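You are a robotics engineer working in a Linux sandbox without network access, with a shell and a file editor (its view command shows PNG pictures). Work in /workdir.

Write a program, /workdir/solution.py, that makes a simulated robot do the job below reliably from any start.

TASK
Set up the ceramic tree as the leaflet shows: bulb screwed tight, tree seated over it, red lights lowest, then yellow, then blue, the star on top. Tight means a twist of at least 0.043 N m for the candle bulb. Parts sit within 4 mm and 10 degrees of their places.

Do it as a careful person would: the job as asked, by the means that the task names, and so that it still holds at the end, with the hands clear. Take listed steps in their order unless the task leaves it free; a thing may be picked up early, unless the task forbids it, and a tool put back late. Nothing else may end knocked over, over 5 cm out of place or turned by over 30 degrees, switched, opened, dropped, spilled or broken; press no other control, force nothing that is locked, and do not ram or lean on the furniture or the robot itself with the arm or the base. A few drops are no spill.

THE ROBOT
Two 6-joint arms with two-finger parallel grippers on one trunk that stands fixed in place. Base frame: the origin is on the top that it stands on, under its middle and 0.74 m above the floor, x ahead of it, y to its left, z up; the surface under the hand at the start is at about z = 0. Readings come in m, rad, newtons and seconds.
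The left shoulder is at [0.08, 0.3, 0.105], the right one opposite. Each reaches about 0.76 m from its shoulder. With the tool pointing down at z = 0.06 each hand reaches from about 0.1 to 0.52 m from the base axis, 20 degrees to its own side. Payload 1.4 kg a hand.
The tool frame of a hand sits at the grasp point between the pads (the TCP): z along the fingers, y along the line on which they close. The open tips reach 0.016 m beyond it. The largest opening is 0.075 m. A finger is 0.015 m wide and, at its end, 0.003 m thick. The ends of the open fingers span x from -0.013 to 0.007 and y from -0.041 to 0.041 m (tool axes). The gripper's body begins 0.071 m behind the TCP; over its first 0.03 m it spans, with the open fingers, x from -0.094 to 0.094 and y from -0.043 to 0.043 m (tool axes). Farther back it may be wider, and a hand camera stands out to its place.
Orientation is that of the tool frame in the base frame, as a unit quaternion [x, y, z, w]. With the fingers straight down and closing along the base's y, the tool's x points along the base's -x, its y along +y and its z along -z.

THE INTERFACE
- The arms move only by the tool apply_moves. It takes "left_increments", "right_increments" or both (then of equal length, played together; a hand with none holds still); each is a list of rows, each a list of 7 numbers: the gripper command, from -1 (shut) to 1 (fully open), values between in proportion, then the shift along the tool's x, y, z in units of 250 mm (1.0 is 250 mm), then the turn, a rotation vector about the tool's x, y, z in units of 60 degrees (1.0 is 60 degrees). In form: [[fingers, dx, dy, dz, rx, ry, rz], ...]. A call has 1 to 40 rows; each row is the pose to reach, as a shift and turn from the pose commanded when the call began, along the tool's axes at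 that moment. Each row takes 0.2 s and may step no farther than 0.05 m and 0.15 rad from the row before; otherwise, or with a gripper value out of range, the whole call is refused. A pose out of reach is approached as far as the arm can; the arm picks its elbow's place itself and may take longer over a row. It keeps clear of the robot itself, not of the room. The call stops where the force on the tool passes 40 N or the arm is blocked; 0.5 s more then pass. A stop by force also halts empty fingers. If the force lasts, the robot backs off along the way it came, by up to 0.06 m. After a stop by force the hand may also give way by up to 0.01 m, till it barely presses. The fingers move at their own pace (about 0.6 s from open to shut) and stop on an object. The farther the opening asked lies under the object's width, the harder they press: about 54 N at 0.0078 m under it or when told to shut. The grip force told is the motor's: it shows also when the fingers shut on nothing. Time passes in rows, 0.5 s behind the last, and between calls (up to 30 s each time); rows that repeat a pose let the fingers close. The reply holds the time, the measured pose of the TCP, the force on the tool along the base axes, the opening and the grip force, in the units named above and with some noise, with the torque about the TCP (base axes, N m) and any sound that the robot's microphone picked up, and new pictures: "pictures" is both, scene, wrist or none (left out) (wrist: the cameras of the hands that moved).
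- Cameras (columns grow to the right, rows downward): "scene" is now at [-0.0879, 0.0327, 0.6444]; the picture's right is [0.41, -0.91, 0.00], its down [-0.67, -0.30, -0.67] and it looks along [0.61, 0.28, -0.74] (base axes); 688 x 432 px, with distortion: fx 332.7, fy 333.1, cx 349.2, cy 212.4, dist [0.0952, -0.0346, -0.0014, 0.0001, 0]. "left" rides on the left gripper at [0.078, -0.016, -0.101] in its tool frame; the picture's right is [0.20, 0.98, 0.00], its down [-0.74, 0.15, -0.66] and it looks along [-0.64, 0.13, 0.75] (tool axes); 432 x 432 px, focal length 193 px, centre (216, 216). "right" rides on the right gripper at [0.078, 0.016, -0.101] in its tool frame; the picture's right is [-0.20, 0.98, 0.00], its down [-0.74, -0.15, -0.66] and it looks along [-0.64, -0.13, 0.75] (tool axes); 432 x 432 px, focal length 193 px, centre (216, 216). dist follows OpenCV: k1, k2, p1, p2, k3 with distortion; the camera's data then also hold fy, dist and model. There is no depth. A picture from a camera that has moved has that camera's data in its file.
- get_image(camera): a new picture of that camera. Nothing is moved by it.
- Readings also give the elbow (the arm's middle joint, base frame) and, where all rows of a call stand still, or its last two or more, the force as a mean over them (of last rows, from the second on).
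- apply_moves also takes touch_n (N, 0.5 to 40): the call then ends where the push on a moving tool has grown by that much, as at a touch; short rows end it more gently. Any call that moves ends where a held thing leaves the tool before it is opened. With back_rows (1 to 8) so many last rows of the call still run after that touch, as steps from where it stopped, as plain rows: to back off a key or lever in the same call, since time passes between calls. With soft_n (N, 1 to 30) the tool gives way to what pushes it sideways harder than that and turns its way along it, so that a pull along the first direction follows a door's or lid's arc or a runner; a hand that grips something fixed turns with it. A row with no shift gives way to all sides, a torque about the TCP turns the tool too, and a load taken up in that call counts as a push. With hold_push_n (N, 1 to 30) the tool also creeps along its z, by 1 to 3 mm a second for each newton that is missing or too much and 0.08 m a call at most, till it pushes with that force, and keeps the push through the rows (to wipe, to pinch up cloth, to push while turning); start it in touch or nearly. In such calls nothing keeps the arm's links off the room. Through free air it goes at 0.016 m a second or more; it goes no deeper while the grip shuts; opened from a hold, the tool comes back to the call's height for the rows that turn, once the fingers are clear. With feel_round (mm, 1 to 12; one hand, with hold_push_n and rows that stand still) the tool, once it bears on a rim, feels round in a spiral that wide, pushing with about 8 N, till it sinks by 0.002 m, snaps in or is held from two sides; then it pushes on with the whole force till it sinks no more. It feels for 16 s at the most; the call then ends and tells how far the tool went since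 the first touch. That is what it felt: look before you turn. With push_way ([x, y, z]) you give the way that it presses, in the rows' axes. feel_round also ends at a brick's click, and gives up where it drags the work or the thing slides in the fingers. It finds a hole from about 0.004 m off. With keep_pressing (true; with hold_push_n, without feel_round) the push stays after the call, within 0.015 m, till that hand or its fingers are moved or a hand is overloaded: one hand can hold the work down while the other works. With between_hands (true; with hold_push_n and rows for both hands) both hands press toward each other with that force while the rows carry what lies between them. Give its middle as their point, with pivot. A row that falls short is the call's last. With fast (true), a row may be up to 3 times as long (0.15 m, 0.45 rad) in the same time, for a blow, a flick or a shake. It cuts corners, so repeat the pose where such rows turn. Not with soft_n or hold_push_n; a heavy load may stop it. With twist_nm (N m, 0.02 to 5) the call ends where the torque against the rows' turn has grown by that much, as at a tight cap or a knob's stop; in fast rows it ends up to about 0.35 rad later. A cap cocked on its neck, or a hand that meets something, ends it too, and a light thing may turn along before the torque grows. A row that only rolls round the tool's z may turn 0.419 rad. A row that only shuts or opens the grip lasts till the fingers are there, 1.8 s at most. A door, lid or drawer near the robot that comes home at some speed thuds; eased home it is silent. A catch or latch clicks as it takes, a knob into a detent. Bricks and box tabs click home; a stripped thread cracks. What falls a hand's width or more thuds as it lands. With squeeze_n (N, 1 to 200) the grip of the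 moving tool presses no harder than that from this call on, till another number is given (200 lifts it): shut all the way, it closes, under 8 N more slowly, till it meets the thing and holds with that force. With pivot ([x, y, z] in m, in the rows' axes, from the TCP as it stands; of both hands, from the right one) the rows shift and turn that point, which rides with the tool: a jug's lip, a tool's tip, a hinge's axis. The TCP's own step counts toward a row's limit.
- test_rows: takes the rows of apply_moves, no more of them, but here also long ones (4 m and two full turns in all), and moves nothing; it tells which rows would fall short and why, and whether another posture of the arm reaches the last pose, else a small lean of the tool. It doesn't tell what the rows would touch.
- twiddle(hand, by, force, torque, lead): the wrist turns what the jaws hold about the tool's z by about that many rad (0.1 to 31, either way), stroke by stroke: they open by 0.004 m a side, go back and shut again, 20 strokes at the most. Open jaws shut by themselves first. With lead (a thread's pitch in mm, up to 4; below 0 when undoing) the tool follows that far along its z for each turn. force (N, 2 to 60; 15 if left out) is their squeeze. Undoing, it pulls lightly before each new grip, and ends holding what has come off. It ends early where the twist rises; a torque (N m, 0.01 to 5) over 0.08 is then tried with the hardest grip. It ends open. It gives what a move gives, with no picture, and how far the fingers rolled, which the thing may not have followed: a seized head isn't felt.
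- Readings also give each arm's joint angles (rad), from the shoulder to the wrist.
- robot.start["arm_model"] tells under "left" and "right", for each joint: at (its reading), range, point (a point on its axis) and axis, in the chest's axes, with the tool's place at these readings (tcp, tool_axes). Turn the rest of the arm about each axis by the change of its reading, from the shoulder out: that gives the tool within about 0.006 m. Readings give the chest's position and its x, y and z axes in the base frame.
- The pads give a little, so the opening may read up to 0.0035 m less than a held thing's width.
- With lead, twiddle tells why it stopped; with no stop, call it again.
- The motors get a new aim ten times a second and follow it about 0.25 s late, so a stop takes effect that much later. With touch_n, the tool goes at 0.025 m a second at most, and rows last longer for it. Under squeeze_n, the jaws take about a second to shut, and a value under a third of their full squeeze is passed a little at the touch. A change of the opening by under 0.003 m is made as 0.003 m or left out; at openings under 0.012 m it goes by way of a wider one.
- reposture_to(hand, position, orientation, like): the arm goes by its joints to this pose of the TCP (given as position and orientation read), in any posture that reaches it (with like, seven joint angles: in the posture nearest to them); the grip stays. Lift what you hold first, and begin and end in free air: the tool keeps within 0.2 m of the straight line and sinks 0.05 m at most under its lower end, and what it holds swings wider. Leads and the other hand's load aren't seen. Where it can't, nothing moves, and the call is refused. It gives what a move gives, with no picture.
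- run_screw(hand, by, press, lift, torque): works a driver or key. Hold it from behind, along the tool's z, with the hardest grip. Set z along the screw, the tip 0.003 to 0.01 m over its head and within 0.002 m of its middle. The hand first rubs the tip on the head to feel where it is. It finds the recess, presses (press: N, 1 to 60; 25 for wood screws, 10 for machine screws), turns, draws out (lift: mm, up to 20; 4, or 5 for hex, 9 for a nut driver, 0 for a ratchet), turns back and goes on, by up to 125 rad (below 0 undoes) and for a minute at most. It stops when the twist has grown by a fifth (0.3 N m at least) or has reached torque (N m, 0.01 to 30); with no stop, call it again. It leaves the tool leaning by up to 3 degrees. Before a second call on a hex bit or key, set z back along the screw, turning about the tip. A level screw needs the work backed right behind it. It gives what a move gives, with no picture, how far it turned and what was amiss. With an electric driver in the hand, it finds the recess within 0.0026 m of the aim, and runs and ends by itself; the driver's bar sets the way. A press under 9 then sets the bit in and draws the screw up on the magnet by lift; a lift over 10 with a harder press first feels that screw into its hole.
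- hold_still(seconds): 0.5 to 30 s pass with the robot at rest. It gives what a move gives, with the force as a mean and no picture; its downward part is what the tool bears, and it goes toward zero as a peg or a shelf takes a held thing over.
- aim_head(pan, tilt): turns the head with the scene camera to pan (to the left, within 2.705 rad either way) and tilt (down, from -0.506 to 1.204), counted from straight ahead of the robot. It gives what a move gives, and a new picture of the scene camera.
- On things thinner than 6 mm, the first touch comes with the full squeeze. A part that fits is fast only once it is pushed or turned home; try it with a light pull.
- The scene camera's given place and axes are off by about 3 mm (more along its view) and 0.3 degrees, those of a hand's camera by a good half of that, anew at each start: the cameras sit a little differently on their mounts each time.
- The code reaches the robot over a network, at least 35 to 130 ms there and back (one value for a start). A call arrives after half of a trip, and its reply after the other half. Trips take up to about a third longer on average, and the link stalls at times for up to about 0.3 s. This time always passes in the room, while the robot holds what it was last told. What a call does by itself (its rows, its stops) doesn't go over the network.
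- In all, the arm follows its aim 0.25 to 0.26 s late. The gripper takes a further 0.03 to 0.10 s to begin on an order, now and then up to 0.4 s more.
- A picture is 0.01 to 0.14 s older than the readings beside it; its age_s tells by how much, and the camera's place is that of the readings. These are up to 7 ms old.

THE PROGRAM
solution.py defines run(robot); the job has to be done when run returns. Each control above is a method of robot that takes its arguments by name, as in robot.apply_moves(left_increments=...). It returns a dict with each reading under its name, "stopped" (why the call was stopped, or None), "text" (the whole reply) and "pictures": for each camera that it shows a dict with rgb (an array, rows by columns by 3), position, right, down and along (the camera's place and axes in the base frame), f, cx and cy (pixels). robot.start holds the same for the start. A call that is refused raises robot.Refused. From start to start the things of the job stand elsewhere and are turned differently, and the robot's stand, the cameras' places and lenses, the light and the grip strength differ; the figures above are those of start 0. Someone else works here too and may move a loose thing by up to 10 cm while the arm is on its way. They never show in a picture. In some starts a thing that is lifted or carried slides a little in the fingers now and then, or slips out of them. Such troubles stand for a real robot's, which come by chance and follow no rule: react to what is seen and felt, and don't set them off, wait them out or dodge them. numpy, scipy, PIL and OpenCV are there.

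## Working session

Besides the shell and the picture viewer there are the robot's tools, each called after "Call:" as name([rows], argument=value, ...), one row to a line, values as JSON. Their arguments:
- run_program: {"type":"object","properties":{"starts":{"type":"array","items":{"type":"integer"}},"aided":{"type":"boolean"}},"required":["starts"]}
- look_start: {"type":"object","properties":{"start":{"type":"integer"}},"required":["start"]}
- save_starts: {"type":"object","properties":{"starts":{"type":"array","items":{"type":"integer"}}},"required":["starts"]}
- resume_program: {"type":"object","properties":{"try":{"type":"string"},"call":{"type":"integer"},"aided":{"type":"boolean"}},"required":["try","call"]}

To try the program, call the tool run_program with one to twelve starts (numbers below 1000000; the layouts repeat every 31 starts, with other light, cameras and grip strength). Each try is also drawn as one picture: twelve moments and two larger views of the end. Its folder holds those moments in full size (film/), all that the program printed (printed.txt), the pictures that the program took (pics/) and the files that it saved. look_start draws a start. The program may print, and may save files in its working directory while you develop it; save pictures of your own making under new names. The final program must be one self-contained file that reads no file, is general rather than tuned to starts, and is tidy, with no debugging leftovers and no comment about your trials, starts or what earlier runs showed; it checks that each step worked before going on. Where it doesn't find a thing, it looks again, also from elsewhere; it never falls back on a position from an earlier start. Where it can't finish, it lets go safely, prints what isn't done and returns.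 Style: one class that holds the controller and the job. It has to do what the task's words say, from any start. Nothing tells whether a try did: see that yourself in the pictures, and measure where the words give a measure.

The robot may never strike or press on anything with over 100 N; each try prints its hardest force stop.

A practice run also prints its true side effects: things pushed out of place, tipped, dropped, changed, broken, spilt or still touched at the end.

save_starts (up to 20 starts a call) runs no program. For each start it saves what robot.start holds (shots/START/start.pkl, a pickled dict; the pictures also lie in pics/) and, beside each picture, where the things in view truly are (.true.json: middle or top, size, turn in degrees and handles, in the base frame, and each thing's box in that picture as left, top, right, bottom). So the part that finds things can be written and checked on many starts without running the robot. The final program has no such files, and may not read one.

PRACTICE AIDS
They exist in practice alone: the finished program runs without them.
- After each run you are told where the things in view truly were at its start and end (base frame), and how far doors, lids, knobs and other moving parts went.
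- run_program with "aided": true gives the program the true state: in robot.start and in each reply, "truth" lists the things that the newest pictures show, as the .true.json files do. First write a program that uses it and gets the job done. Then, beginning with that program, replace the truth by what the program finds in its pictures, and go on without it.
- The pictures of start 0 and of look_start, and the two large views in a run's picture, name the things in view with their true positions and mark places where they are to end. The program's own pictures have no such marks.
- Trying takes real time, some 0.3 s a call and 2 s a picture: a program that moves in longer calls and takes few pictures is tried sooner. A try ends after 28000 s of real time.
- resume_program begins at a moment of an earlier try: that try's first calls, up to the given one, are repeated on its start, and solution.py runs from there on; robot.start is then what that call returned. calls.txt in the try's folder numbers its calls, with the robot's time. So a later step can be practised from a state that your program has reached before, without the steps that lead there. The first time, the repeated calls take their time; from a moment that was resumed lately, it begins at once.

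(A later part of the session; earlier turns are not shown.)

Call:
look_start(start=8)

```text
time: 0.0
left_position: [0.3985, 0.2967, 0.1137]
left_orientation: [0.001, 1.0, -0.002, -0.009]
left_contact_force: [-0.6, 0.1, 0.7]
left_torque: [-0.03, -0.03, 0.0]
left_grip_width: 0.0749
left_finger_force: 0.2
left_joint angles: [0.007, 0.45, 0.0, 1.321, 1.389, 1.567, 0.005]
left_elbow: [0.1949, 0.2991, 0.3429]
right_position: [0.3804, -0.4072, 0.1207]
right_orientation: [-0.001, 1.0, 0.003, -0.01]
right_contact_force: [0.2, 0.8, -0.2]
right_torque: [-0.04, -0.03, 0.0]
right_grip_width: 0.0749
right_finger_force: 0.0
right_joint angles: [-0.286, 0.443, 0.0, 1.302, 1.417, 1.571, -0.288]
right_elbow: [0.188, -0.338, 0.344]
chest position: [-0.0001, -0.0001, 0.1051]
chest axes: [[1.0, 0.0, 0.0], [0.0, 1.0, 0.0], [0.0, 0.0, 1.0]]
head pan, tilt: [-0.058, 0.897]
pictures: runs/003_start8/pics/000_scene.png, runs/003_start8/pics/000_right.png, runs/003_start8/pics/000_left.png
```

View /workdir/runs/003_start8/pics/000_scene.png

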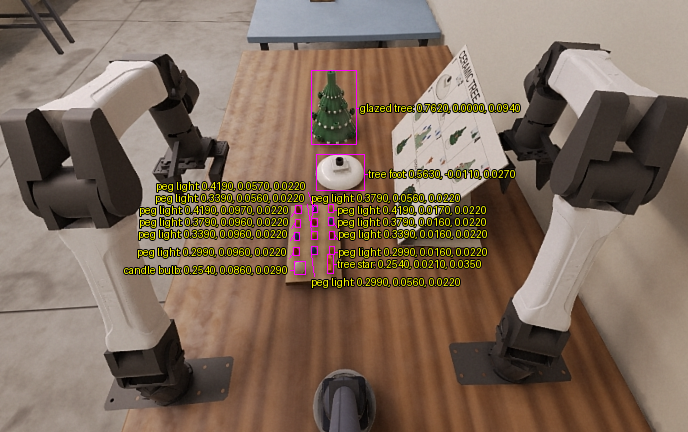

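```bash
cd /workdir; mkdir -p dev; cat > dev/kin.py <<'E'
import numpy as np, cv2
from scipy.spatial.transform import Rotation as Rot

def unit(v):
    v = np.asarray(v, float); return v / np.linalg.norm(v)
def rot(v):
    return cv2.Rodrigues(np.asarray(v, float).reshape(3, 1))[0]
def rotvec(R):
    return Rot.from_matrix(R).as_rotvec()
def pose(R=np.eye(3), p=(0, 0, 0)):
    T = np.eye(4); T[:3, :3] = R; T[:3, 3] = p; return T
def inv(T):
    return pose(T[:3, :3].T, -T[:3, :3].T @ T[:3, 3])
def apply(T, p):
    return np.asarray(p, float) @ T[:3, :3].T + T[:3, 3]
def wrap(a):
    return (a + np.pi) % (2 * np.pi) - np.pi
def ortho(R):
    u, _, vt = np.linalg.svd(R); return u @ vt
J = [0, 1, 3, 4, 5, 6]

class Arm:
    def __init__(self, start, side='left'):
        m = start['arm_model'][side]
        c = np.array(start['chest position'])
        self.at = np.array(m['at'])[J]
        self.range = np.array(m['range'])[J]
        self.point = np.array(m['point'])[J] + c
        self.axis = np.array([unit(a) for a in np.array(m['axis'])[J]])
        self.T0 = pose(ortho(np.array(m['tool_axes']).T), np.array(m['tcp']) + c)
    def fk(self, q, jac=False):
        T = np.eye(4); ax = []; pt = []
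        for a, p, d in zip(self.axis, self.point, np.asarray(q) - self.at):
            ax.append(T[:3, :3] @ a); pt.append(apply(T, p))
            R = rot(a * d); T = T @ pose(R, p - R @ p)
        T = T @ self.T0
        if not jac: return T
        ax = np.array(ax); pt = np.array(pt)
        return T, np.vstack([np.cross(ax, T[:3, 3] - pt).T, ax.T]), pt
    def ik(self, T, q=None, margin=0.03):
        q = np.array(self.at if q is None else q, float)
        for _ in range(80):
            C, Jm, _p = self.fk(q, True)
            e = np.r_[T[:3, 3] - C[:3, 3], 0.2 * cv2.Rodrigues(T[:3, :3] @ C[:3, :3].T)[0].ravel()]
            if np.linalg.norm(e) < 1e-5: return q
            Jm[3:] *= 0.2
            d = np.linalg.solve(Jm.T @ Jm + 1e-5 * np.eye(6), Jm.T @ e)
            d *= min(1, 0.4 / np.abs(d).max())
            q = np.clip(q + d, self.range[:, 0] + margin, self.range[:, 1] - margin)
        return None
def cam_pose(p):
    return pose(ortho(np.array([p['right'], p['down'], p['along']]).T), p['position'])
def tool_pose(r, side='left'):
    return pose(Rot.from_quat(r[side + '_orientation']).as_matrix(), r[side + '_position'])
E
cat > /tmp/a.py <<'E'
import sys; sys.path.insert(0,'dev')
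from kin import *
import pickle
np.set_printoptions(precision=4,suppress=True,linewidth=150)
for i in (8,0,19,5):
    s=pickle.load(open(f'shots/{i}/start.pkl','rb'))
    a=Arm(s)
    T,Jm,pt=a.fk([0,0,np.pi/2,0,np.pi/2,0],True)
    print(T[:3],'\n',pt.T,'\n',Jm[3:])
    print('cam',(inv(tool_pose(s))@cam_pose(s['pictures']['left']))[:3], s['pictures']['left']['f'],s['pictures']['scene']['f'])
import os
for i in range(31):
    if i==26: continue
    s=pickle.load(open(f'shots/{i}/start.pkl','rb'))
    p=s['pictures']
    print(i,p['left']['f'],p['left']['rgb'].shape,p['left'].get('dist'),p['scene']['f'],p['scene']['rgb'].shape,p['scene']['dist'],(inv(tool_pose(s))@cam_pose(s['pictures']['left']))[:3,2:].T.ravel())
E
python3 /tmp/a.py
```

```text
[[ 0.0001  0.0001  1.      0.5651]
 [-0.0001  1.     -0.0001  0.2999]
 [-1.     -0.0001  0.0001  0.3852]] 
 [[0.0599 0.0799 0.0799 0.3248 0.3988 0.4341]
 [0.2999 0.2998 0.2999 0.2999 0.2999 0.2999]
 [0.0642 0.1051 0.3691 0.4291 0.4687 0.4292]] 
 [[ 0.      0.      0.      0.     -0.0001 -1.    ]
 [ 0.      1.      1.      1.      0.0001  0.0001]
 [-1.      0.      0.      0.      1.     -0.0001]]
cam [[ 0.2022 -0.7391 -0.6425  0.0769]
 [ 0.9794  0.1516  0.1337 -0.016 ]
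 [-0.0014 -0.6563  0.7545 -0.1009]] 193.0 318.6
[[-0.0001  0.0001  1.      0.5653]
 [-0.0001  1.     -0.0001  0.3   ]
 [-1.     -0.0001 -0.0001  0.385 ]] 
 [[0.06   0.08   0.08   0.325  0.3991 0.4343]
 [0.3    0.2999 0.3    0.3    0.3    0.3   ]
 [0.064  0.1049 0.369  0.429  0.4684 0.429 ]] 
 [[ 0.      0.0001  0.0001  0.0001  0.0001 -1.    ]
 [ 0.      1.      1.      1.     -0.      0.    ]
 [-1.      0.      0.      0.      1.      0.0001]]
cam [[ 0.2031 -0.7385 -0.643   0.0787]
 [ 0.9792  0.1523  0.1344 -0.0156]
 [-0.0014 -0.6569  0.754  -0.101 ]] 193.0 332.7
[[-0.0001  0.0002  1.      0.5653]
 [ 0.0001  1.     -0.0002  0.3001]
 [-1.      0.0001 -0.0001  0.385 ]] 
 [[0.06   0.08   0.08   0.325  0.3989 0.4342]
 [0.3002 0.3002 0.3001 0.3002 0.3002 0.3002]
 [0.0641 0.105  0.3691 0.429  0.4685 0.429 ]] 
 [[ 0.      0.0001  0.0001  0.0001  0.0001 -1.    ]
 [ 0.      1.      1.      1.     -0.      0.0002]
 [-1.      0.      0.     -0.      1.      0.0001]]
cam [[ 0.2037 -0.7389 -0.6423  0.0772]
 [ 0.979   0.155   0.1322 -0.0151]
 [ 0.0019 -0.6558  0.7549 -0.101 ]] 193.0 269.3
[[ 0.     -0.      1.      0.5654]
 [ 0.0001  1.      0.      0.3003]
 [-1.      0.0001  0.      0.385 ]] 
 [[0.06   0.08   0.08   0.325  0.399  0.4343]
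 [0.3002 0.3001 0.3002 0.3002 0.3002 0.3002]
 [0.0641 0.105  0.3691 0.429  0.4685 0.429 ]] 
 [[ 0. -0. -0. -0.  0. -1.]
 [ 0.  1.  1.  1. -0. -0.]
 [-1.  0. -0.  0.  1. -0.]]
cam [[ 0.2027 -0.7392 -0.6422  0.0771]
 [ 0.9792  0.1535  0.1324 -0.0174]
 [ 0.0007 -0.6557  0.755  -0.1007]] 193.0 279.9
0 193.0 (432, 432, 3) None 332.7 (432, 688, 3) [ 0.0952 -0.0346 -0.0014  0.0001  0.    ] [-0.643   0.1344  0.754   0.0787 -0.0156 -0.101 ]
1 193.0 (432, 432, 3) None 347.0 (432, 688, 3) [ 0.0952 -0.0346 -0.0014  0.0001  0.    ] [-0.6434  0.1346  0.7536  0.0768 -0.0166 -0.1009]
2 193.0 (432, 432, 3) None 345.6 (432, 688, 3) [ 0.0952 -0.0346 -0.0014  0.0001  0.    ] [-0.6421  0.1334  0.7549  0.0784 -0.0152 -0.1007]
3 193.0 (432, 432, 3) None 273.1 (432, 688, 3) [ 0.0952 -0.0346 -0.0014  0.0001  0.    ] [-0.6431  0.1348  0.7539  0.0768 -0.017  -0.1009]
4 193.0 (432, 432, 3) None 279.4 (432, 688, 3) [ 0.0952 -0.0346 -0.0014  0.0001  0.    ] [-0.6445  0.133   0.753   0.0784 -0.0156 -0.1009]
5 193.0 (432, 432, 3) None 279.9 (432, 688, 3) [ 0.0952 -0.0346 -0.0014  0.0001  0.    ] [-0.6422  0.1324  0.755   0.0771 -0.0174 -0.1007]
6 193.0 (432, 432, 3) None 264.1 (432, 688, 3) [ 0.0952 -0.0346 -0.0014  0.0001  0.    ] [-0.6424  0.1318  0.7549  0.0768 -0.0167 -0.1012]
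7 193.0 (432, 432, 3) None 302.0 (432, 688, 3) [ 0.0952 -0.0346 -0.0014  0.0001  0.    ] [-0.6445  0.1327  0.753   0.078  -0.015  -0.1009]
8 193.0 (432, 432, 3) None 318.6 (432, 688, 3) [ 0.0952 -0.0346 -0.0014  0.0001  0.    ] [-0.6425  0.1337  0.7545  0.0769 -0.016  -0.1009]
9 193.0 (432, 432, 3) None 274.0 (432, 688, 3) [ 0.0952 -0.0346 -0.0014  0.0001  0.    ] [-0.6422  0.1336  0.7548  0.0769 -0.0155 -0.101 ]
10 193.0 (432, 432, 3) None 306.6 (432, 688, 3) [ 0.0952 -0.0346 -0.0014  0.0001  0.    ] [-0.644   0.1333  0.7533  0.0775 -0.0148 -0.1007]
11 193.0 (432, 432, 3) None 270.6 (432, 688, 3) [ 0.0952 -0.0346 -0.0014  0.0001  0.    ] [-0.6434  0.132   0.7541  0.0769 -0.0167 -0.1008]
12 193.0 (432, 432, 3) None 268.5 (432, 688, 3) [ 0.0952 -0.0346 -0.0014  0.0001  0.    ] [-0.6426  0.1341  0.7544  0.0766 -0.0161 -0.1006]
13 193.0 (432, 432, 3) None 276.0 (432, 688, 3) [ 0.0952 -0.0346 -0.0014  0.0001  0.    ] [-0.6436  0.1334  0.7536  0.0781 -0.0153 -0.1009]
14 193.0 (432, 432, 3) None 271.4 (432, 688, 3) [ 0.0952 -0.0346 -0.0014  0.0001  0.    ] [-0.6436  0.1356  0.7533  0.079  -0.017  -0.1004]
15 193.0 (432, 432, 3) None 260.6 (432, 688, 3) [ 0.0952 -0.0346 -0.0014  0.0001  0.    ] [-0.6433  0.1318  0.7541  0.078  -0.0173 -0.1009]
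16 193.0 (432, 432, 3) None 271.3 (432, 688, 3) [ 0.0952 -0.0346 -0.0014  0.0001  0.    ] [-0.6409  0.135   0.7556  0.0775 -0.0171 -0.1008]
17 193.0 (432, 432, 3) None 310.4 (432, 688, 3) [ 0.0952 -0.0346 -0.0014  0.0001  0.    ] [-0.6439  0.133   0.7535  0.0769 -0.0157 -0.1006]
18 193.0 (432, 432, 3) None 302.2 (432, 688, 3) [ 0.0952 -0.0346 -0.0014  0.0001  0.    ] [-0.6423  0.1326  0.7549  0.0771 -0.0149 -0.101 ]
19 193.0 (432, 432, 3) None 269.3 (432, 688, 3) [ 0.0952 -0.0346 -0.0014  0.0001  0.    ] [-0.6423  0.1322  0.7549  0.0772 -0.0151 -0.101 ]
20 193.0 (432, 432, 3) None 346.6 (432, 688, 3) [ 0.0952 -0.0346 -0.0014  0.0001  0.    ] [-0.644   0.1327  0.7534  0.0768 -0.0155 -0.1006]
21 193.0 (432, 432, 3) None 283.8 (432, 688, 3) [ 0.0952 -0.0346 -0.0014  0.0001  0.    ] [-0.6432  0.1347  0.7538  0.078  -0.0175 -0.1008]
22 193.0 (432, 432, 3) None 338.9 (432, 688, 3) [ 0.0952 -0.0346 -0.0014  0.0001  0.    ] [-0.6431  0.1353  0.7537  0.0772 -0.0178 -0.1009]
23 193.0 (432, 432, 3) None 261.8 (432, 688, 3) [ 0.0952 -0.0346 -0.0014  0.0001  0.    ] [-0.6416  0.1357  0.7549  0.0786 -0.0165 -0.1009]
24 193.0 (432, 432, 3) None 290.9 (432, 688, 3) [ 0.0952 -0.0346 -0.0014  0.0001  0.    ] [-0.6421  0.134   0.7548  0.0775 -0.0173 -0.101 ]
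25 193.0 (432, 432, 3) None 262.9 (432, 688, 3) [ 0.0952 -0.0346 -0.0014  0.0001  0.    ] [-0.6438  0.1324  0.7536  0.0766 -0.0152 -0.1009]
27 193.0 (432, 432, 3) None 267.5 (432, 688, 3) [ 0.0952 -0.0346 -0.0014  0.0001  0.    ] [-0.6426  0.1339  0.7544  0.0785 -0.0172 -0.1005]
28 193.0 (432, 432, 3) None 298.2 (432, 688, 3) [ 0.0952 -0.0346 -0.0014  0.0001  0.    ] [-0.6429  0.1345  0.754   0.0791 -0.0161 -0.101 ]
29 193.0 (432, 432, 3) None 326.0 (432, 688, 3) [ 0.0952 -0.0346 -0.0014  0.0001  0.    ] [-0.6436  0.1322  0.7539  0.0772 -0.0148 -0.1009]
30 193.0 (432, 432, 3) None 334.8 (432, 688, 3) [ 0.0952 -0.0346 -0.0014  0.0001  0.    ] [-0.6419  0.134   0.755   0.0784 -0.0156 -0.101 ]
```

```bash
cd /workdir; cat > dev/base.py <<'E'
import numpy as np, cv2, math, pickle
from scipy.spatial.transform import Rotation as Rot

def unit(v):
    v = np.asarray(v, float); return v / np.linalg.norm(v)
def rot(v):
    return cv2.Rodrigues(np.asarray(v, float).reshape(3, 1))[0]
def rotvec(R):
    return Rot.from_matrix(R).as_rotvec()
def pose(R=np.eye(3), p=(0, 0, 0)):
    T = np.eye(4); T[:3, :3] = R; T[:3, 3] = p; return T
def inv(T):
    return pose(T[:3, :3].T, -T[:3, :3].T @ T[:3, 3])
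def apply(T, p):
    return np.asarray(p, float) @ T[:3, :3].T + T[:3, 3]
def wrap(a):
    return (a + np.pi) % (2 * np.pi) - np.pi
def ortho(R):
    u, _, vt = np.linalg.svd(R); return u @ vt
def rx(a): c,s=math.cos(a),math.sin(a); return np.array([[1,0,0],[0,c,-s],[0,s,c]])
def ry(a): c,s=math.cos(a),math.sin(a); return np.array([[c,0,s],[0,1,0],[-s,0,c]])
def rz(a): c,s=math.cos(a),math.sin(a); return np.array([[c,-s,0],[s,c,0],[0,0,1]])
def cam_pose(p):
    return pose(ortho(np.array([p['right'], p['down'], p['along']]).T), p['position'])
def tool_pose(r, side='left'):
    return pose(Rot.from_quat(r[side + '_orientation']).as_matrix(), r[side + '_position'])
def joints(r): return np.array(r['left_joint angles'])[[0,1,3,4,5,6]]
BASE=np.array([0.06,0.3,0.105]); R0=ry(np.pi/2)
LIM=np.array([[-2.58309, 3.01942], [-1.53589, 2.05949], [0.03491, 3.05433], [-1.53589, 1.53589], [0.03491, 3.10669], [-2.05949, 2.05949]])
L1=0.264; L2=math.hypot(0.245,0.06); B2=math.atan2(0.06,0.245)
def fk(q, pts=False):
    R=rz(-q[0]); p=[BASE+R@[0.02,0,0]]
    R=R@ry(q[1]); p.append(p[-1]+R@[0,0,L1])
    R=R@ry(q[2]-np.pi/2); p.append(p[-1]+R@[0.245,0,0.06])
    R=R@ry(q[3]); p.append(p[-1]+R@[0.074,0,0])
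    R=R@rz(q[4]-np.pi/2)@rx(-q[5])@R0
    T=pose(R,p[-1]+R@[0.044,0,0.1663])
    return (T,np.array(p)) if pts else T
def ik(T, margin=0.02):
    R=T[:3,:3]; W=T[:3,3]-R@[0.044,0,0.1663]-BASE
    yaw=math.atan2(W[1],W[0]); R=rz(-yaw)@R
    a=math.asin(np.clip(R[1,2],-1,1)); ph=math.atan2(-R[2,2],R[0,2])
    M=rz(-a)@ry(-ph)@R@R0.T
    r=math.hypot(W[0],W[1])-0.02-0.074*math.cos(ph); z=W[2]+0.074*math.sin(ph)
    d=math.hypot(r,z); c=(d*d-L1*L1-L2*L2)/(2*L1*L2)
    if abs(c)>=1: return None
    e=math.acos(c)
    q2=math.atan2(r,z)-math.atan2(L2*math.sin(e),L1+L2*c)
    q3=e+B2
    q=np.array([-yaw,q2,q3,ph-q2-q3+np.pi/2,a+np.pi/2,-math.atan2(M[2,1],M[1,1])])
    if (q<LIM[:,0]+margin).any() or (q>LIM[:,1]-margin).any(): return None
    return q
CAM=pose(ortho(np.array([[0.2031,-0.7389,-0.6428],[0.9792,0.153,0.1335],[0,-0.6562,0.7544]])),[0.0777,-0.016,-0.1009])
def look_poses(eye,at):
    z=unit(np.subtract(at,eye)); x0=unit(np.cross([0,0,1.],z)) if abs(z[2])<0.999 else np.array([0,1.,0])
    out=[]
    for a in np.radians(np.arange(-180,180,5)):
        x=rot(z*a)@x0
        T=pose(np.c_[x,np.cross(z,x),z],eye)@inv(CAM)
        q=ik(T,0.08)
        if q is not None and q[2]>0.5: out.append((abs(a),T,q))
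    return sorted(out,key=lambda t:t[0])
class Bot:
    def __init__(s,robot):
        s.robot=robot; s.r=robot.start; s.g=1.0; s.log=[]
    def call(s,name,**k):
        s.r=getattr(s.robot,name)(**k); s.log.append((name,k,s.r)); return s.r
    def T(s): return tool_pose(s.r)
    def rows(s,Ts,ref=None):
        A=inv(s.T() if ref is None else ref); out=[]
        for T in Ts:
            D=A@T; out.append([s.g,*(D[:3,3]/0.25),*(rotvec(D[:3,:3])/(np.pi/3))])
        return [[float(v) for v in r] for r in out]
    def play(s,Ts,**k):
        ref=s.T()
        for i in range(0,len(Ts),40):
            last=i+40>=len(Ts)
            kk=dict(k)
            if not last: kk.pop('pictures',None)
            s.call('apply_moves',left_increments=s.rows(Ts[i:i+40],ref),**kk)
            ref=Ts[min(i+39,len(Ts)-1)]
            if s.r['stopped']: print('STOP',s.r['stopped']); break
        return s.r
    def line(s,T,step=0.03,turn=0.1,**k):
        A=s.T(); v=rotvec(A[:3,:3].T@T[:3,:3]); d=T[:3,3]-A[:3,3]
        n=max(1,int(np.ceil(max(np.linalg.norm(d)/step,np.linalg.norm(v)/turn))))
        return s.play([pose(A[:3,:3]@rot(v*i/n),A[:3,3]+d*i/n) for i in range(1,n+1)],**k)
    def goq(s,q,**k):
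        q0=ik(s.T(),-0.1); n=2
        while True:
            Ts=[fk(q0+(q-q0)*i/n) for i in range(n+1)]
            if all(np.linalg.norm(a[:3,3]-b[:3,3])<0.04 and np.linalg.norm(rotvec(a[:3,:3].T@b[:3,:3]))<0.13 for a,b in zip(Ts,Ts[1:])): break
            n+=2
        return s.play(Ts[1:],**k)
    def save(s): pickle.dump([('start',{},s.robot.start)]+s.log,open('log.pkl','wb'))
E
cat > /tmp/a.py <<'E'
import sys; sys.path.insert(0,'dev')
from base import *
np.set_printoptions(precision=3,suppress=True,linewidth=150)
s=pickle.load(open(f'shots/8/start.pkl','rb'))
print(joints(s), ik(tool_pose(s)), fk(joints(s))[:3,3], s['left_position'])
p=s['pictures']['scene']; C=cam_pose(p)
def ray(u,v):
    x=cv2.undistortPoints(np.array([[[u,v]]],float),np.array([[p['f'],0,p['cx']],[0,p['fy'],p['cy']],[0,0,1]]),p['dist'])[0,0]
    return C[:3,:3]@[x[0],x[1],1]
for uv in [(398,244),(391,140),(482,248)]:
    d=ray(*uv); print(C[:3,3]-d*C[2,3]/d[2])
for uv in [(510,158),(465,45)]:
    d=ray(*uv); print([C[:3,3]-d*(C[2,3]-z)/d[2] for z in (0.18,0.22)])
for eye,at in [((0.55,-0.02,0.28),(0.55,-0.23,0.1)),((0.48,-0.1,0.3),(0.48,-0.27,0.14)),((0.62,-0.08,0.28),(0.66,-0.27,0.14)),((0.48,-0.05,0.2),(0.48,-0.19,0.06)),((0.62,-0.03,0.2),(0.66,-0.19,0.06)),((0.62,0.06,0.2),(0.76,0,0.1)),((0.48,0.03,0.2),(0.563,-0.011,0.03))]:
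    l=look_poses(eye,at); print(len(l), l and (l[0][0],l[0][1][:3,3],l[0][2]))
E
python3 /tmp/a.py
```

```text
[0.007 0.45  1.321 1.389 1.567 0.005] [0.007 0.45  1.32  1.39  1.567 0.005] [0.398 0.297 0.113] [0.3985, 0.2967, 0.1137]
[ 0.323 -0.144  0.   ]
[ 0.706 -0.18   0.   ]
[ 0.302 -0.336  0.   ]
[array([ 0.407, -0.367,  0.18 ]), array([ 0.364, -0.336,  0.22 ])]
[array([ 0.904, -0.41 ,  0.18 ]), array([ 0.818, -0.374,  0.22 ])]
1 (np.float64(1.2217304763960306), array([ 0.556, -0.116,  0.195]), array([ 0.797,  0.82 ,  0.779,  0.703,  1.714, -1.961]))
0 []
0 []
5 (np.float64(0.8726646259971648), array([ 0.485, -0.138,  0.106]), array([ 0.944,  1.031,  0.549,  1.034,  1.843, -1.563]))
0 []
0 []
12 (np.float64(1.5707963267948966), array([ 0.532, -0.003,  0.087]), array([0.307, 1.027, 0.767, 0.977, 0.791, 1.179]))
```

```bash
cd /workdir; cat > /tmp/a.py <<'E'
import sys; sys.path.insert(0,'dev')
from base import *
np.set_printoptions(precision=3,suppress=True,linewidth=150)
for eye,at in [((0.5,0.0,0.24),(0.505,-0.235,0.14)),((0.41,-0.08,0.27),(0.41,-0.26,0.2)),((0.55,-0.09,0.24),(0.6,-0.28,0.2)),((0.41,-0.04,0.2),(0.41,-0.2,0.09)),((0.55,-0.04,0.18),(0.6,-0.22,0.1)),((0.58,0.08,0.22),(0.76,0,0.1)),((0.58,0.08,0.14),(0.76,0,0.1)),((0.48,0.03,0.2),(0.563,-0.011,0.03)),((0.22,0.1,0.19),(0.3,0.05,0.03))]:
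    l=look_poses(eye,at); print(len(l), l and (l[0][0],l[0][1][:3,3],l[0][2]))
E
python3 /tmp/a.py
```

```text
9 (np.float64(0.7853981633974483), array([ 0.507, -0.116,  0.186]), array([ 0.823,  0.779,  0.748,  0.851,  1.577, -1.424]))
9 (np.float64(0.8726646259971648), array([ 0.415, -0.198,  0.22 ]), array([ 1.068,  0.819,  0.592,  0.904,  1.747, -1.324]))
2 (np.float64(1.5707963267948966), array([ 0.588, -0.21 ,  0.214]), array([ 0.89 ,  1.115,  0.634, -0.02 ,  1.869, -1.861]))
11 (np.float64(0.6108652381980153), array([ 0.414, -0.143,  0.123]), array([ 1.014,  0.864,  0.715,  1.07 ,  1.723, -1.217]))
6 (np.float64(1.1344640137963142), array([ 0.587, -0.151,  0.127]), array([ 0.834,  1.107,  0.576,  0.498,  1.843, -1.548]))
3 (np.float64(1.9198621771937625), array([0.679, 0.03 , 0.155]), array([0.177, 1.2  , 0.632, 0.066, 0.675, 1.718]))
3 (np.float64(1.6580627893946132), array([0.697, 0.035, 0.115]), array([ 0.625,  1.391,  0.528, -0.193,  2.488, -1.849]))
12 (np.float64(1.5707963267948966), array([ 0.532, -0.003,  0.087]), array([0.307, 1.027, 0.767, 0.977, 0.791, 1.179]))
52 (np.float64(0.0), array([0.27 , 0.068, 0.076]), array([0.804, 0.507, 1.426, 1.386, 1.526, 0.037]))
```

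```bash
cd /workdir; cat > dev/ex1.py <<'E'
def run(robot):
    np.set_printoptions(precision=4,suppress=True,linewidth=150)
    b=Bot(robot)
    b.call('aim_head',pan=0.0,tilt=0.8)
    T=b.T(); T[2,3]=0.2; T[:3,:3]=ry(-0.4)@T[:3,:3]; b.line(T)
    print(b.r['text']); print(list(b.r.keys()))
    for eye,at in [((0.5,0.0,0.24),(0.505,-0.235,0.14)),((0.41,-0.08,0.27),(0.41,-0.26,0.2)),((0.55,-0.09,0.24),(0.6,-0.28,0.2)),((0.55,-0.04,0.18),(0.6,-0.22,0.1)),((0.41,-0.04,0.2),(0.41,-0.2,0.09)),((0.5,0.0,0.24),(0.505,-0.235,0.14)),((0.58,0.08,0.22),(0.76,0,0.1)),((0.48,0.03,0.2),(0.563,-0.011,0.03)),((0.3,0.1,0.25),(0.36,0.05,0.03)),((0.2,0.12,0.2),(0.27,0.05,0.03))]:
        l=look_poses(eye,at)
        if not l: continue
        b.goq(l[0][2],pictures='both')
        print(l[0][2],joints(b.r),l[0][1][:3,3],b.T()[:3,3],b.r['left_contact_force'])
    print(b.r['text']); print(b.r.get('truth'))
    b.save()
E
cat dev/base.py dev/ex1.py > solution.py
```

```text
(no output)
```

Call:
run_program(starts=[8], aided=true)

```text
start 8: the program ran to its end; ended at 28 s after 12 calls; force stops 0; side effects: none; picture: runs/004_start8/film.png
truly, at the start (base frame, m): tree foot middle [0.563, -0.011, 0.027], turned -172.0 degrees; glazed tree middle [0.762, 0.0, 0.094], turned -173.0 degrees; peg light middle [0.419, 0.097, 0.022], turned -180.0 degrees; peg light middle [0.379, 0.056, 0.022], turned -180.0 degrees; peg light middle [0.339, 0.016, 0.022], turned -180.0 degrees; peg light middle [0.299, 0.096, 0.022], turned -180.0 degrees; peg light middle [0.419, 0.017, 0.022], turned -180.0 degrees; peg light middle [0.379, 0.096, 0.022], turned -180.0 degrees; peg light middle [0.339, 0.056, 0.022], turned -180.0 degrees; peg light middle [0.299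, 0.016, 0.022], turned -180.0 degrees; peg light middle [0.419, 0.057, 0.022], turned -180.0 degrees; peg light middle [0.379, 0.016, 0.022], turned -180.0 degrees; peg light middle [0.339, 0.096, 0.022], turned -180.0 degrees; peg light middle [0.299, 0.056, 0.022], turned -180.0 degrees; tree star middle [0.254, 0.021, 0.035], turned -180.0 degrees; candle bulb middle [0.254, 0.086, 0.029], turned -180.0 degrees
truly, at the end (base frame, m): tree foot middle [0.563, -0.011, 0.027], turned -172.0 degrees; glazed tree middle [0.762, 0.0, 0.094], turned -173.0 degrees; peg light middle [0.339, 0.016, 0.022], turned -180.0 degrees; peg light middle [0.299, 0.096, 0.022], turned -180.0 degrees; peg light middle [0.339, 0.056, 0.022], turned -180.0 degrees; peg light middle [0.299, 0.016, 0.022], turned -180.0 degrees; peg light middle [0.379, 0.016, 0.022], turned -180.0 degrees; peg light middle [0.299, 0.056, 0.022], turned -180.0 degrees; tree star middle [0.254, 0.021, 0.035], turned -180.0 degrees; candle bulb middle [0.254, 0.086, 0.029], turned -180.0 degrees; peg light board middle [0.334, 0.056, 0.008], turned -180.0 degrees; tree leaflet middle [0.516, -0.256, 0.133], turned 174.0 degrees
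_orientation: [0.473, 0.876, 0.027, -0.09]
left_contact_force: [0.8, -2.5, 0.1]
left_torque: [-0.06, 0.04, 0.03]
left_grip_width: 0.0749
left_finger_force: 0.0
left_joint angles: [0.895, 0.398, 0.0, 1.536, 1.396, 1.55, -0.096]
left_elbow: [0.1359, 0.2042, 0.3481]
right_position: [0.3805, -0.4072, 0.1207]
right_orientation: [-0.001, 1.0, 0.003, -0.01]
right_contact_force: [0.4, -0.4, 0.0]
right_torque: [0.0, 0.02, -0.01]
right_grip_width: 0.0749
right_finger_force: 0.0
right_joint angles: [-0.286, 0.443, 0.0, 1.302, 1.417, 1.569, -0.288]
right_elbow: [0.188, -0.3381, 0.344]
left joints allow a turn about the tool's z of: [1.92, -2.269]
chest position: [-0.0001, -0.0001, 0.1051]
chest axes: [[1.0, 0.0, 0.0], [0.0, 1.0, 0.0], [0.0, 0.0, 1.0]]
head pan, tilt: [-0.002, 0.799]
[{'name': 'tree foot', 'centre': [0.563, -0.011, 0.027], 'size': [0.136, 0.136, 0.054], 'yaw': -172.0, 'tilt': 0, 'foot_top_z': [0.0, 0.054]}, {'name': 'glazed tree', 'centre': [0.762, 0.0, 0.094], 'size': [0.139, 0.139, 0.187], 'yaw': -173.0, 'tilt': 0, 'foot_top_z': [0.0, 0.187]}, {'name': 'peg light', 'centre': [0.339, 0.016, 0.022], 'size': [0.012, 0.012, 0.034], 'yaw': -180.0, 'tilt': 0, 'foot_top_z': [0.006, 0.039]}, {'name': 'peg light', 'centre': [0.299, 0.096, 0.022], 'size': [0.012, 0.012, 0.034], 'yaw': -180.0, 'tilt': 0, 'foot_top_z': [0.006, 0.039]}, {'name': 'peg light', 'centre': [0.339, 0.056, 0.022], 'size': [0.012, 0.012, 0.034], 'yaw': -180.0, 'tilt': 0, 'foot_top_z': [0.006, 0.039]}, {'name': 'peg light', 'centre': [0.299, 0.016, 0.022], 'size': [0.012, 0.012, 0.034], 'yaw': -180.0, 'tilt': 0, 'foot_top_z': [0.006, 0.039]}, {'name': 'peg light', 'centre': [0.379, 0.016, 0.022], 'size': [0.012, 0.012, 0.034], 'yaw': -180.0, 'tilt': 0, 'foot_top_z': [0.006, 0.039]}, {'name': 'peg light',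 'centre': [0.299, 0.056, 0.022], 'size': [0.012, 0.012, 0.034], 'yaw': -180.0, 'tilt': 0, 'foot_top_z': [0.006, 0.039]}, {'name': 'tree star', 'centre': [0.254, 0.021, 0.035], 'size': [0.042, 0.012, 0.058], 'yaw': -180.0, 'tilt': 0, 'foot_top_z': [0.006, 0.064]}, {'name': 'candle bulb', 'centre': [0.254, 0.086, 0.029], 'size': [0.022, 0.022, 0.049], 'yaw': -180.0, 'tilt': 0, 'foot_top_z': [0.004, 0.053]}, {'name': 'peg light board', 'centre': [0.334, 0.056, 0.008], 'size': [0.21, 0.12, 0.016], 'yaw': -180.0, 'tilt': 0, 'foot_top_z': [0.0, 0.016]}, {'name': 'tree leaflet', 'centre': [0.516, -0.256, 0.133], 'size': [0.42, 0.193, 0.265], 'yaw': 174.0, 'tilt': 0, 'foot_top_z': [0.0, 0.265]}]
```

```bash
cd /workdir; ls runs/004_start8 runs/004_start8/pics; grep -v "^right\|^chest" runs/004_start8/printed.txt | head -24 | cut -c1-400; cat > dev/mont.py <<'E'
import sys,cv2,numpy as np
# mont.py out cols scale file[:x0,y0,x1,y1][@rot] ...
out,cols,sc=sys.argv[1],int(sys.argv[2]),float(sys.argv[3]); ims=[]
for a in sys.argv[4:]:
    r=0
    if '@' in a: a,r=a.split('@'); r=float(r)
    f,*c=a.split(':'); im=cv2.imread(f)
    if c: x0,y0,x1,y1=map(int,c[0].split(',')); im=im[y0:y1,x0:x1]
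    im=cv2.resize(im,None,fx=sc,fy=sc,interpolation=cv2.INTER_CUBIC if sc>1 else cv2.INTER_AREA)
    if r: im=cv2.warpAffine(im,cv2.getRotationMatrix2D((im.shape[1]/2,im.shape[0]/2),r,1),im.shape[1::-1])
    cv2.putText(im,f.split('/')[-1][:-4],(3,14),0,0.5,(0,255,255),1); ims.append(im)
h=max(i.shape[0] for i in ims); w=max(i.shape[1] for i in ims); rows=-(-len(ims)//cols)
g=np.zeros((rows*h,cols*w,3),np.uint8)
for k,i in enumerate(ims): g[k//cols*h:k//cols*h+i.shape[0],k%cols*w:k%cols*w+i.shape[1]]=i
cv2.imwrite(out,g,[cv2.IMWRITE_JPEG_QUALITY,92])
E
```

```text
runs/004_start8:
calls.txt
film
film.png
log.pkl
pics
printed.txt
solution.py

runs/004_start8/pics:
000_left.json
000_left.png
000_right.json
000_right.png
000_scene.json
000_scene.png
001_scene.json
001_scene.png
003_left.json
003_left.png
003_scene.json
003_scene.png
004_left.json
004_left.png
004_scene.json
004_scene.png
005_left.json
005_left.png
005_scene.json
005_scene.png
006_left.json
006_left.png
006_scene.json
006_scene.png
007_left.json
007_left.png
007_scene.json
007_scene.png
008_left.json
008_left.png
008_scene.json
008_scene.png
009_left.json
009_left.png
009_scene.json
009_scene.png
010_left.json
010_left.png
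010_scene.json
010_scene.png
011_left.json
011_left.png
011_scene.json
011_scene.png
012_left.json
012_left.png
012_scene.json
012_scene.png
time: 2.5
left_position: [0.3995, 0.296, 0.1976]
left_orientation: [0.001, 0.982, -0.003, 0.187]
left_contact_force: [0.9, 0.4, 0.9]
left_torque: [-0.03, 0.04, 0.0]
left_grip_width: 0.0749
left_finger_force: 0.0
left_joint angles: [0.009, 0.113, 0.0, 1.415, 1.237, 1.569, 0.007]
left_elbow: [0.1099, 0.3, 0.3671]
left joints allow a turn about the tool's z of: [2.094, -2.094]
head pan, tilt: [-0.002, 0.799]
['stopped', 'text', 'time', 'left_position', 'left_orientation', 'left_contact_force', 'left_torque', 'left_grip_width', 'left_finger_force', 'left_joint angles', 'left_elbow', 'right_position', 'right_orientation', 'right_contact_force', 'right_torque', 'right_grip_width', 'right_finger_force', 'right_joint angles', 'right_elbow', "left joints allow a turn about the tool's z of", 'chest position'
[ 0.8227  0.7793  0.7478  0.8512  1.577  -1.4236] [ 0.827  0.759  0.77   0.848  1.587 -1.419] [ 0.5069 -0.116   0.1856] [ 0.5035 -0.114   0.1899] [-7.9, 9.0, -5.0]
[ 1.0685  0.8189  0.5923  0.9036  1.7474 -1.3236] [ 1.065  0.841  0.559  0.915  1.737 -1.333] [ 0.4148 -0.198   0.2196] [ 0.4175 -0.2007  0.2184] [-4.9, 10.5, -5.5]
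[ 0.8896  1.1154  0.6341 -0.0203  1.8694 -1.8612] [ 0.887  1.086  0.688 -0.045  1.866 -1.861] [ 0.5881 -0.2098  0.2143] [ 0.5869 -0.2065  0.2165] [-9.7, 11.6, -1.8]
[ 0.8339  1.1073  0.5757  0.4983  1.843  -1.5477] [ 0.838  1.119  0.552  0.504  1.854 -1.548] [ 0.5868 -0.1509  0.127 ] [ 0.5869 -0.1525  0.1288] [3.2, -5.2, 0.1]
[ 1.0137  0.8636  0.7148  1.0698  1.7232 -1.2171] [ 1.011  0.862  0.737  1.059  1.721 -1.216] [ 0.4136 -0.1426  0.123 ] [ 0.4137 -0.1409  0.1173] [4.9, -6.8, 3.5]
[ 0.8227  0.7793  0.7478  0.8512  1.577  -1.4236] [ 0.82   0.785  0.737  0.869  1.573 -1.421] [ 0.5069 -0.116   0.1856] [ 0.5063 -0.1146  0.183 ] [2.1, -4.2, 1.1]
[0.1773 1.2002 0.6316 0.0658 0.6753 1.7185] [0.182 1.213 0.597 0.066 0.674 1.724] [0.6787 0.0296 0.1553] [0.6793 0.0264 0.1607] [-15.4, 3.0, -1.2]
[0.3073 1.0267 0.7667 0.9771 0.7908 1.1789] [0.305 1.018 0.791 0.962 0.785 1.194] [ 0.5322 -0.0029  0.0875] [ 0.5319 -0.0027  0.087 ] [11.6, -1.6, 1.0]
[0.3748 0.5464 1.3393 1.4506 0.9293 0.5141] [0.37  0.564 1.328 1.447 0.932 0.508] [0.3276 0.0692 0.1285] [0.332  0.0699 0.1241] [7.4, -1.5, 0.7]
[ 0.889   0.407   1.537   1.3853  1.5512 -0.1027] [ 0.895  0.398  1.536  1.396  1.55  -0.096] [0.2416 0.0782 0.086 ] [0.2386 0.0783 0.0896] [0.8, -2.5, 0.1]
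time: 27.8
left_position: [0.2386, 0.0783, 0.0896]
```

```bash
cd /workdir; P=runs/004_start8/pics; python3 dev/mont.py my/m.jpg 2 1.8 $P/003_left.png@135 $P/004_left.png@130 $P/005_left.png@90 $P/006_left.png@115
```

```text
(no output)
```

View /workdir/my/m.jpg

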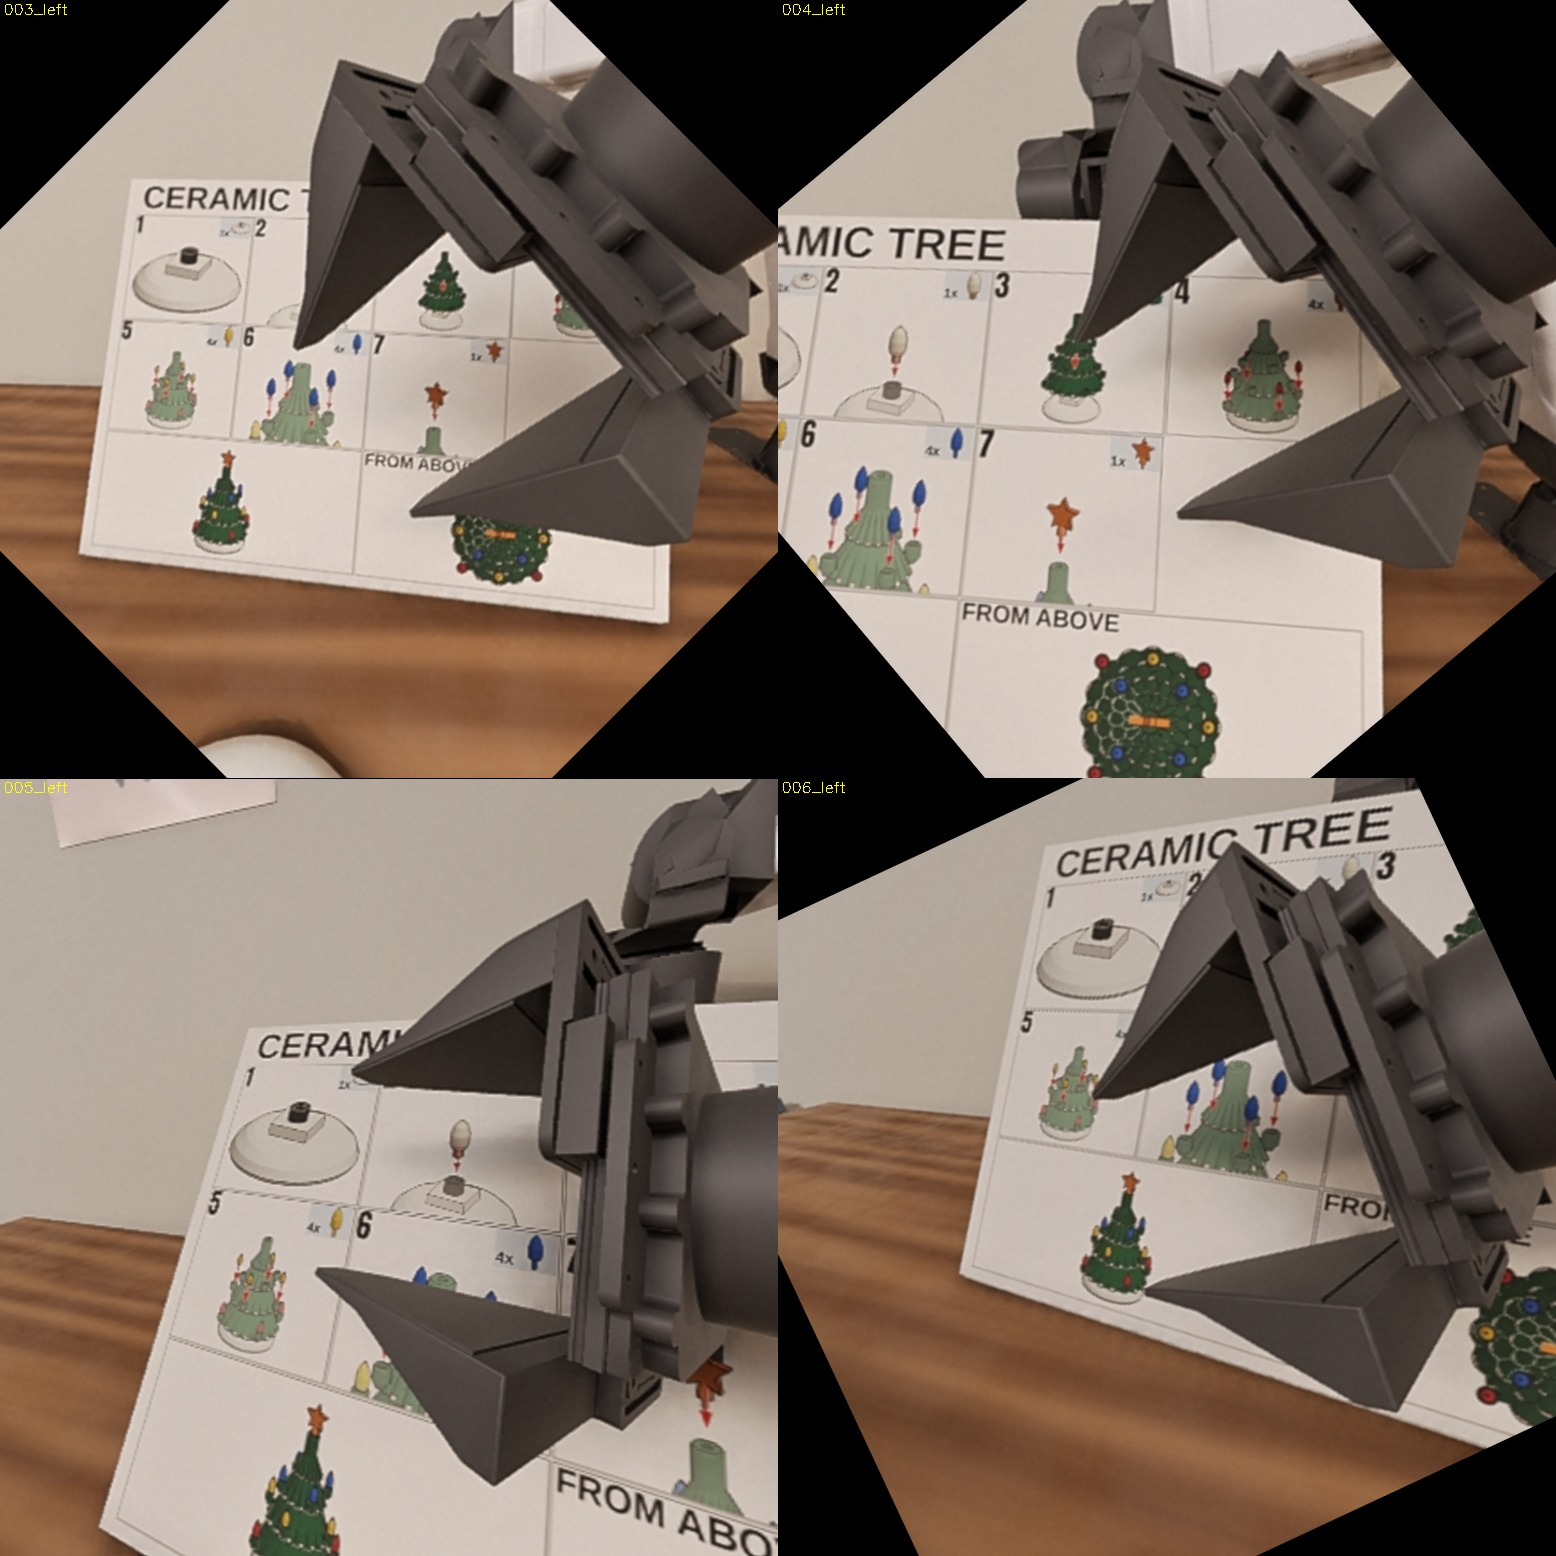

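```bash
cd /workdir; P=runs/004_start8/pics; python3 dev/mont.py my/m.jpg 2 3.2 $P/009_left.png:60,60,310,310@70 $P/010_left.png:90,80,340,330@90 $P/011_left.png:90,60,340,310@180 $P/012_left.png:90,70,340,320@180
```

```text
(no output)
```

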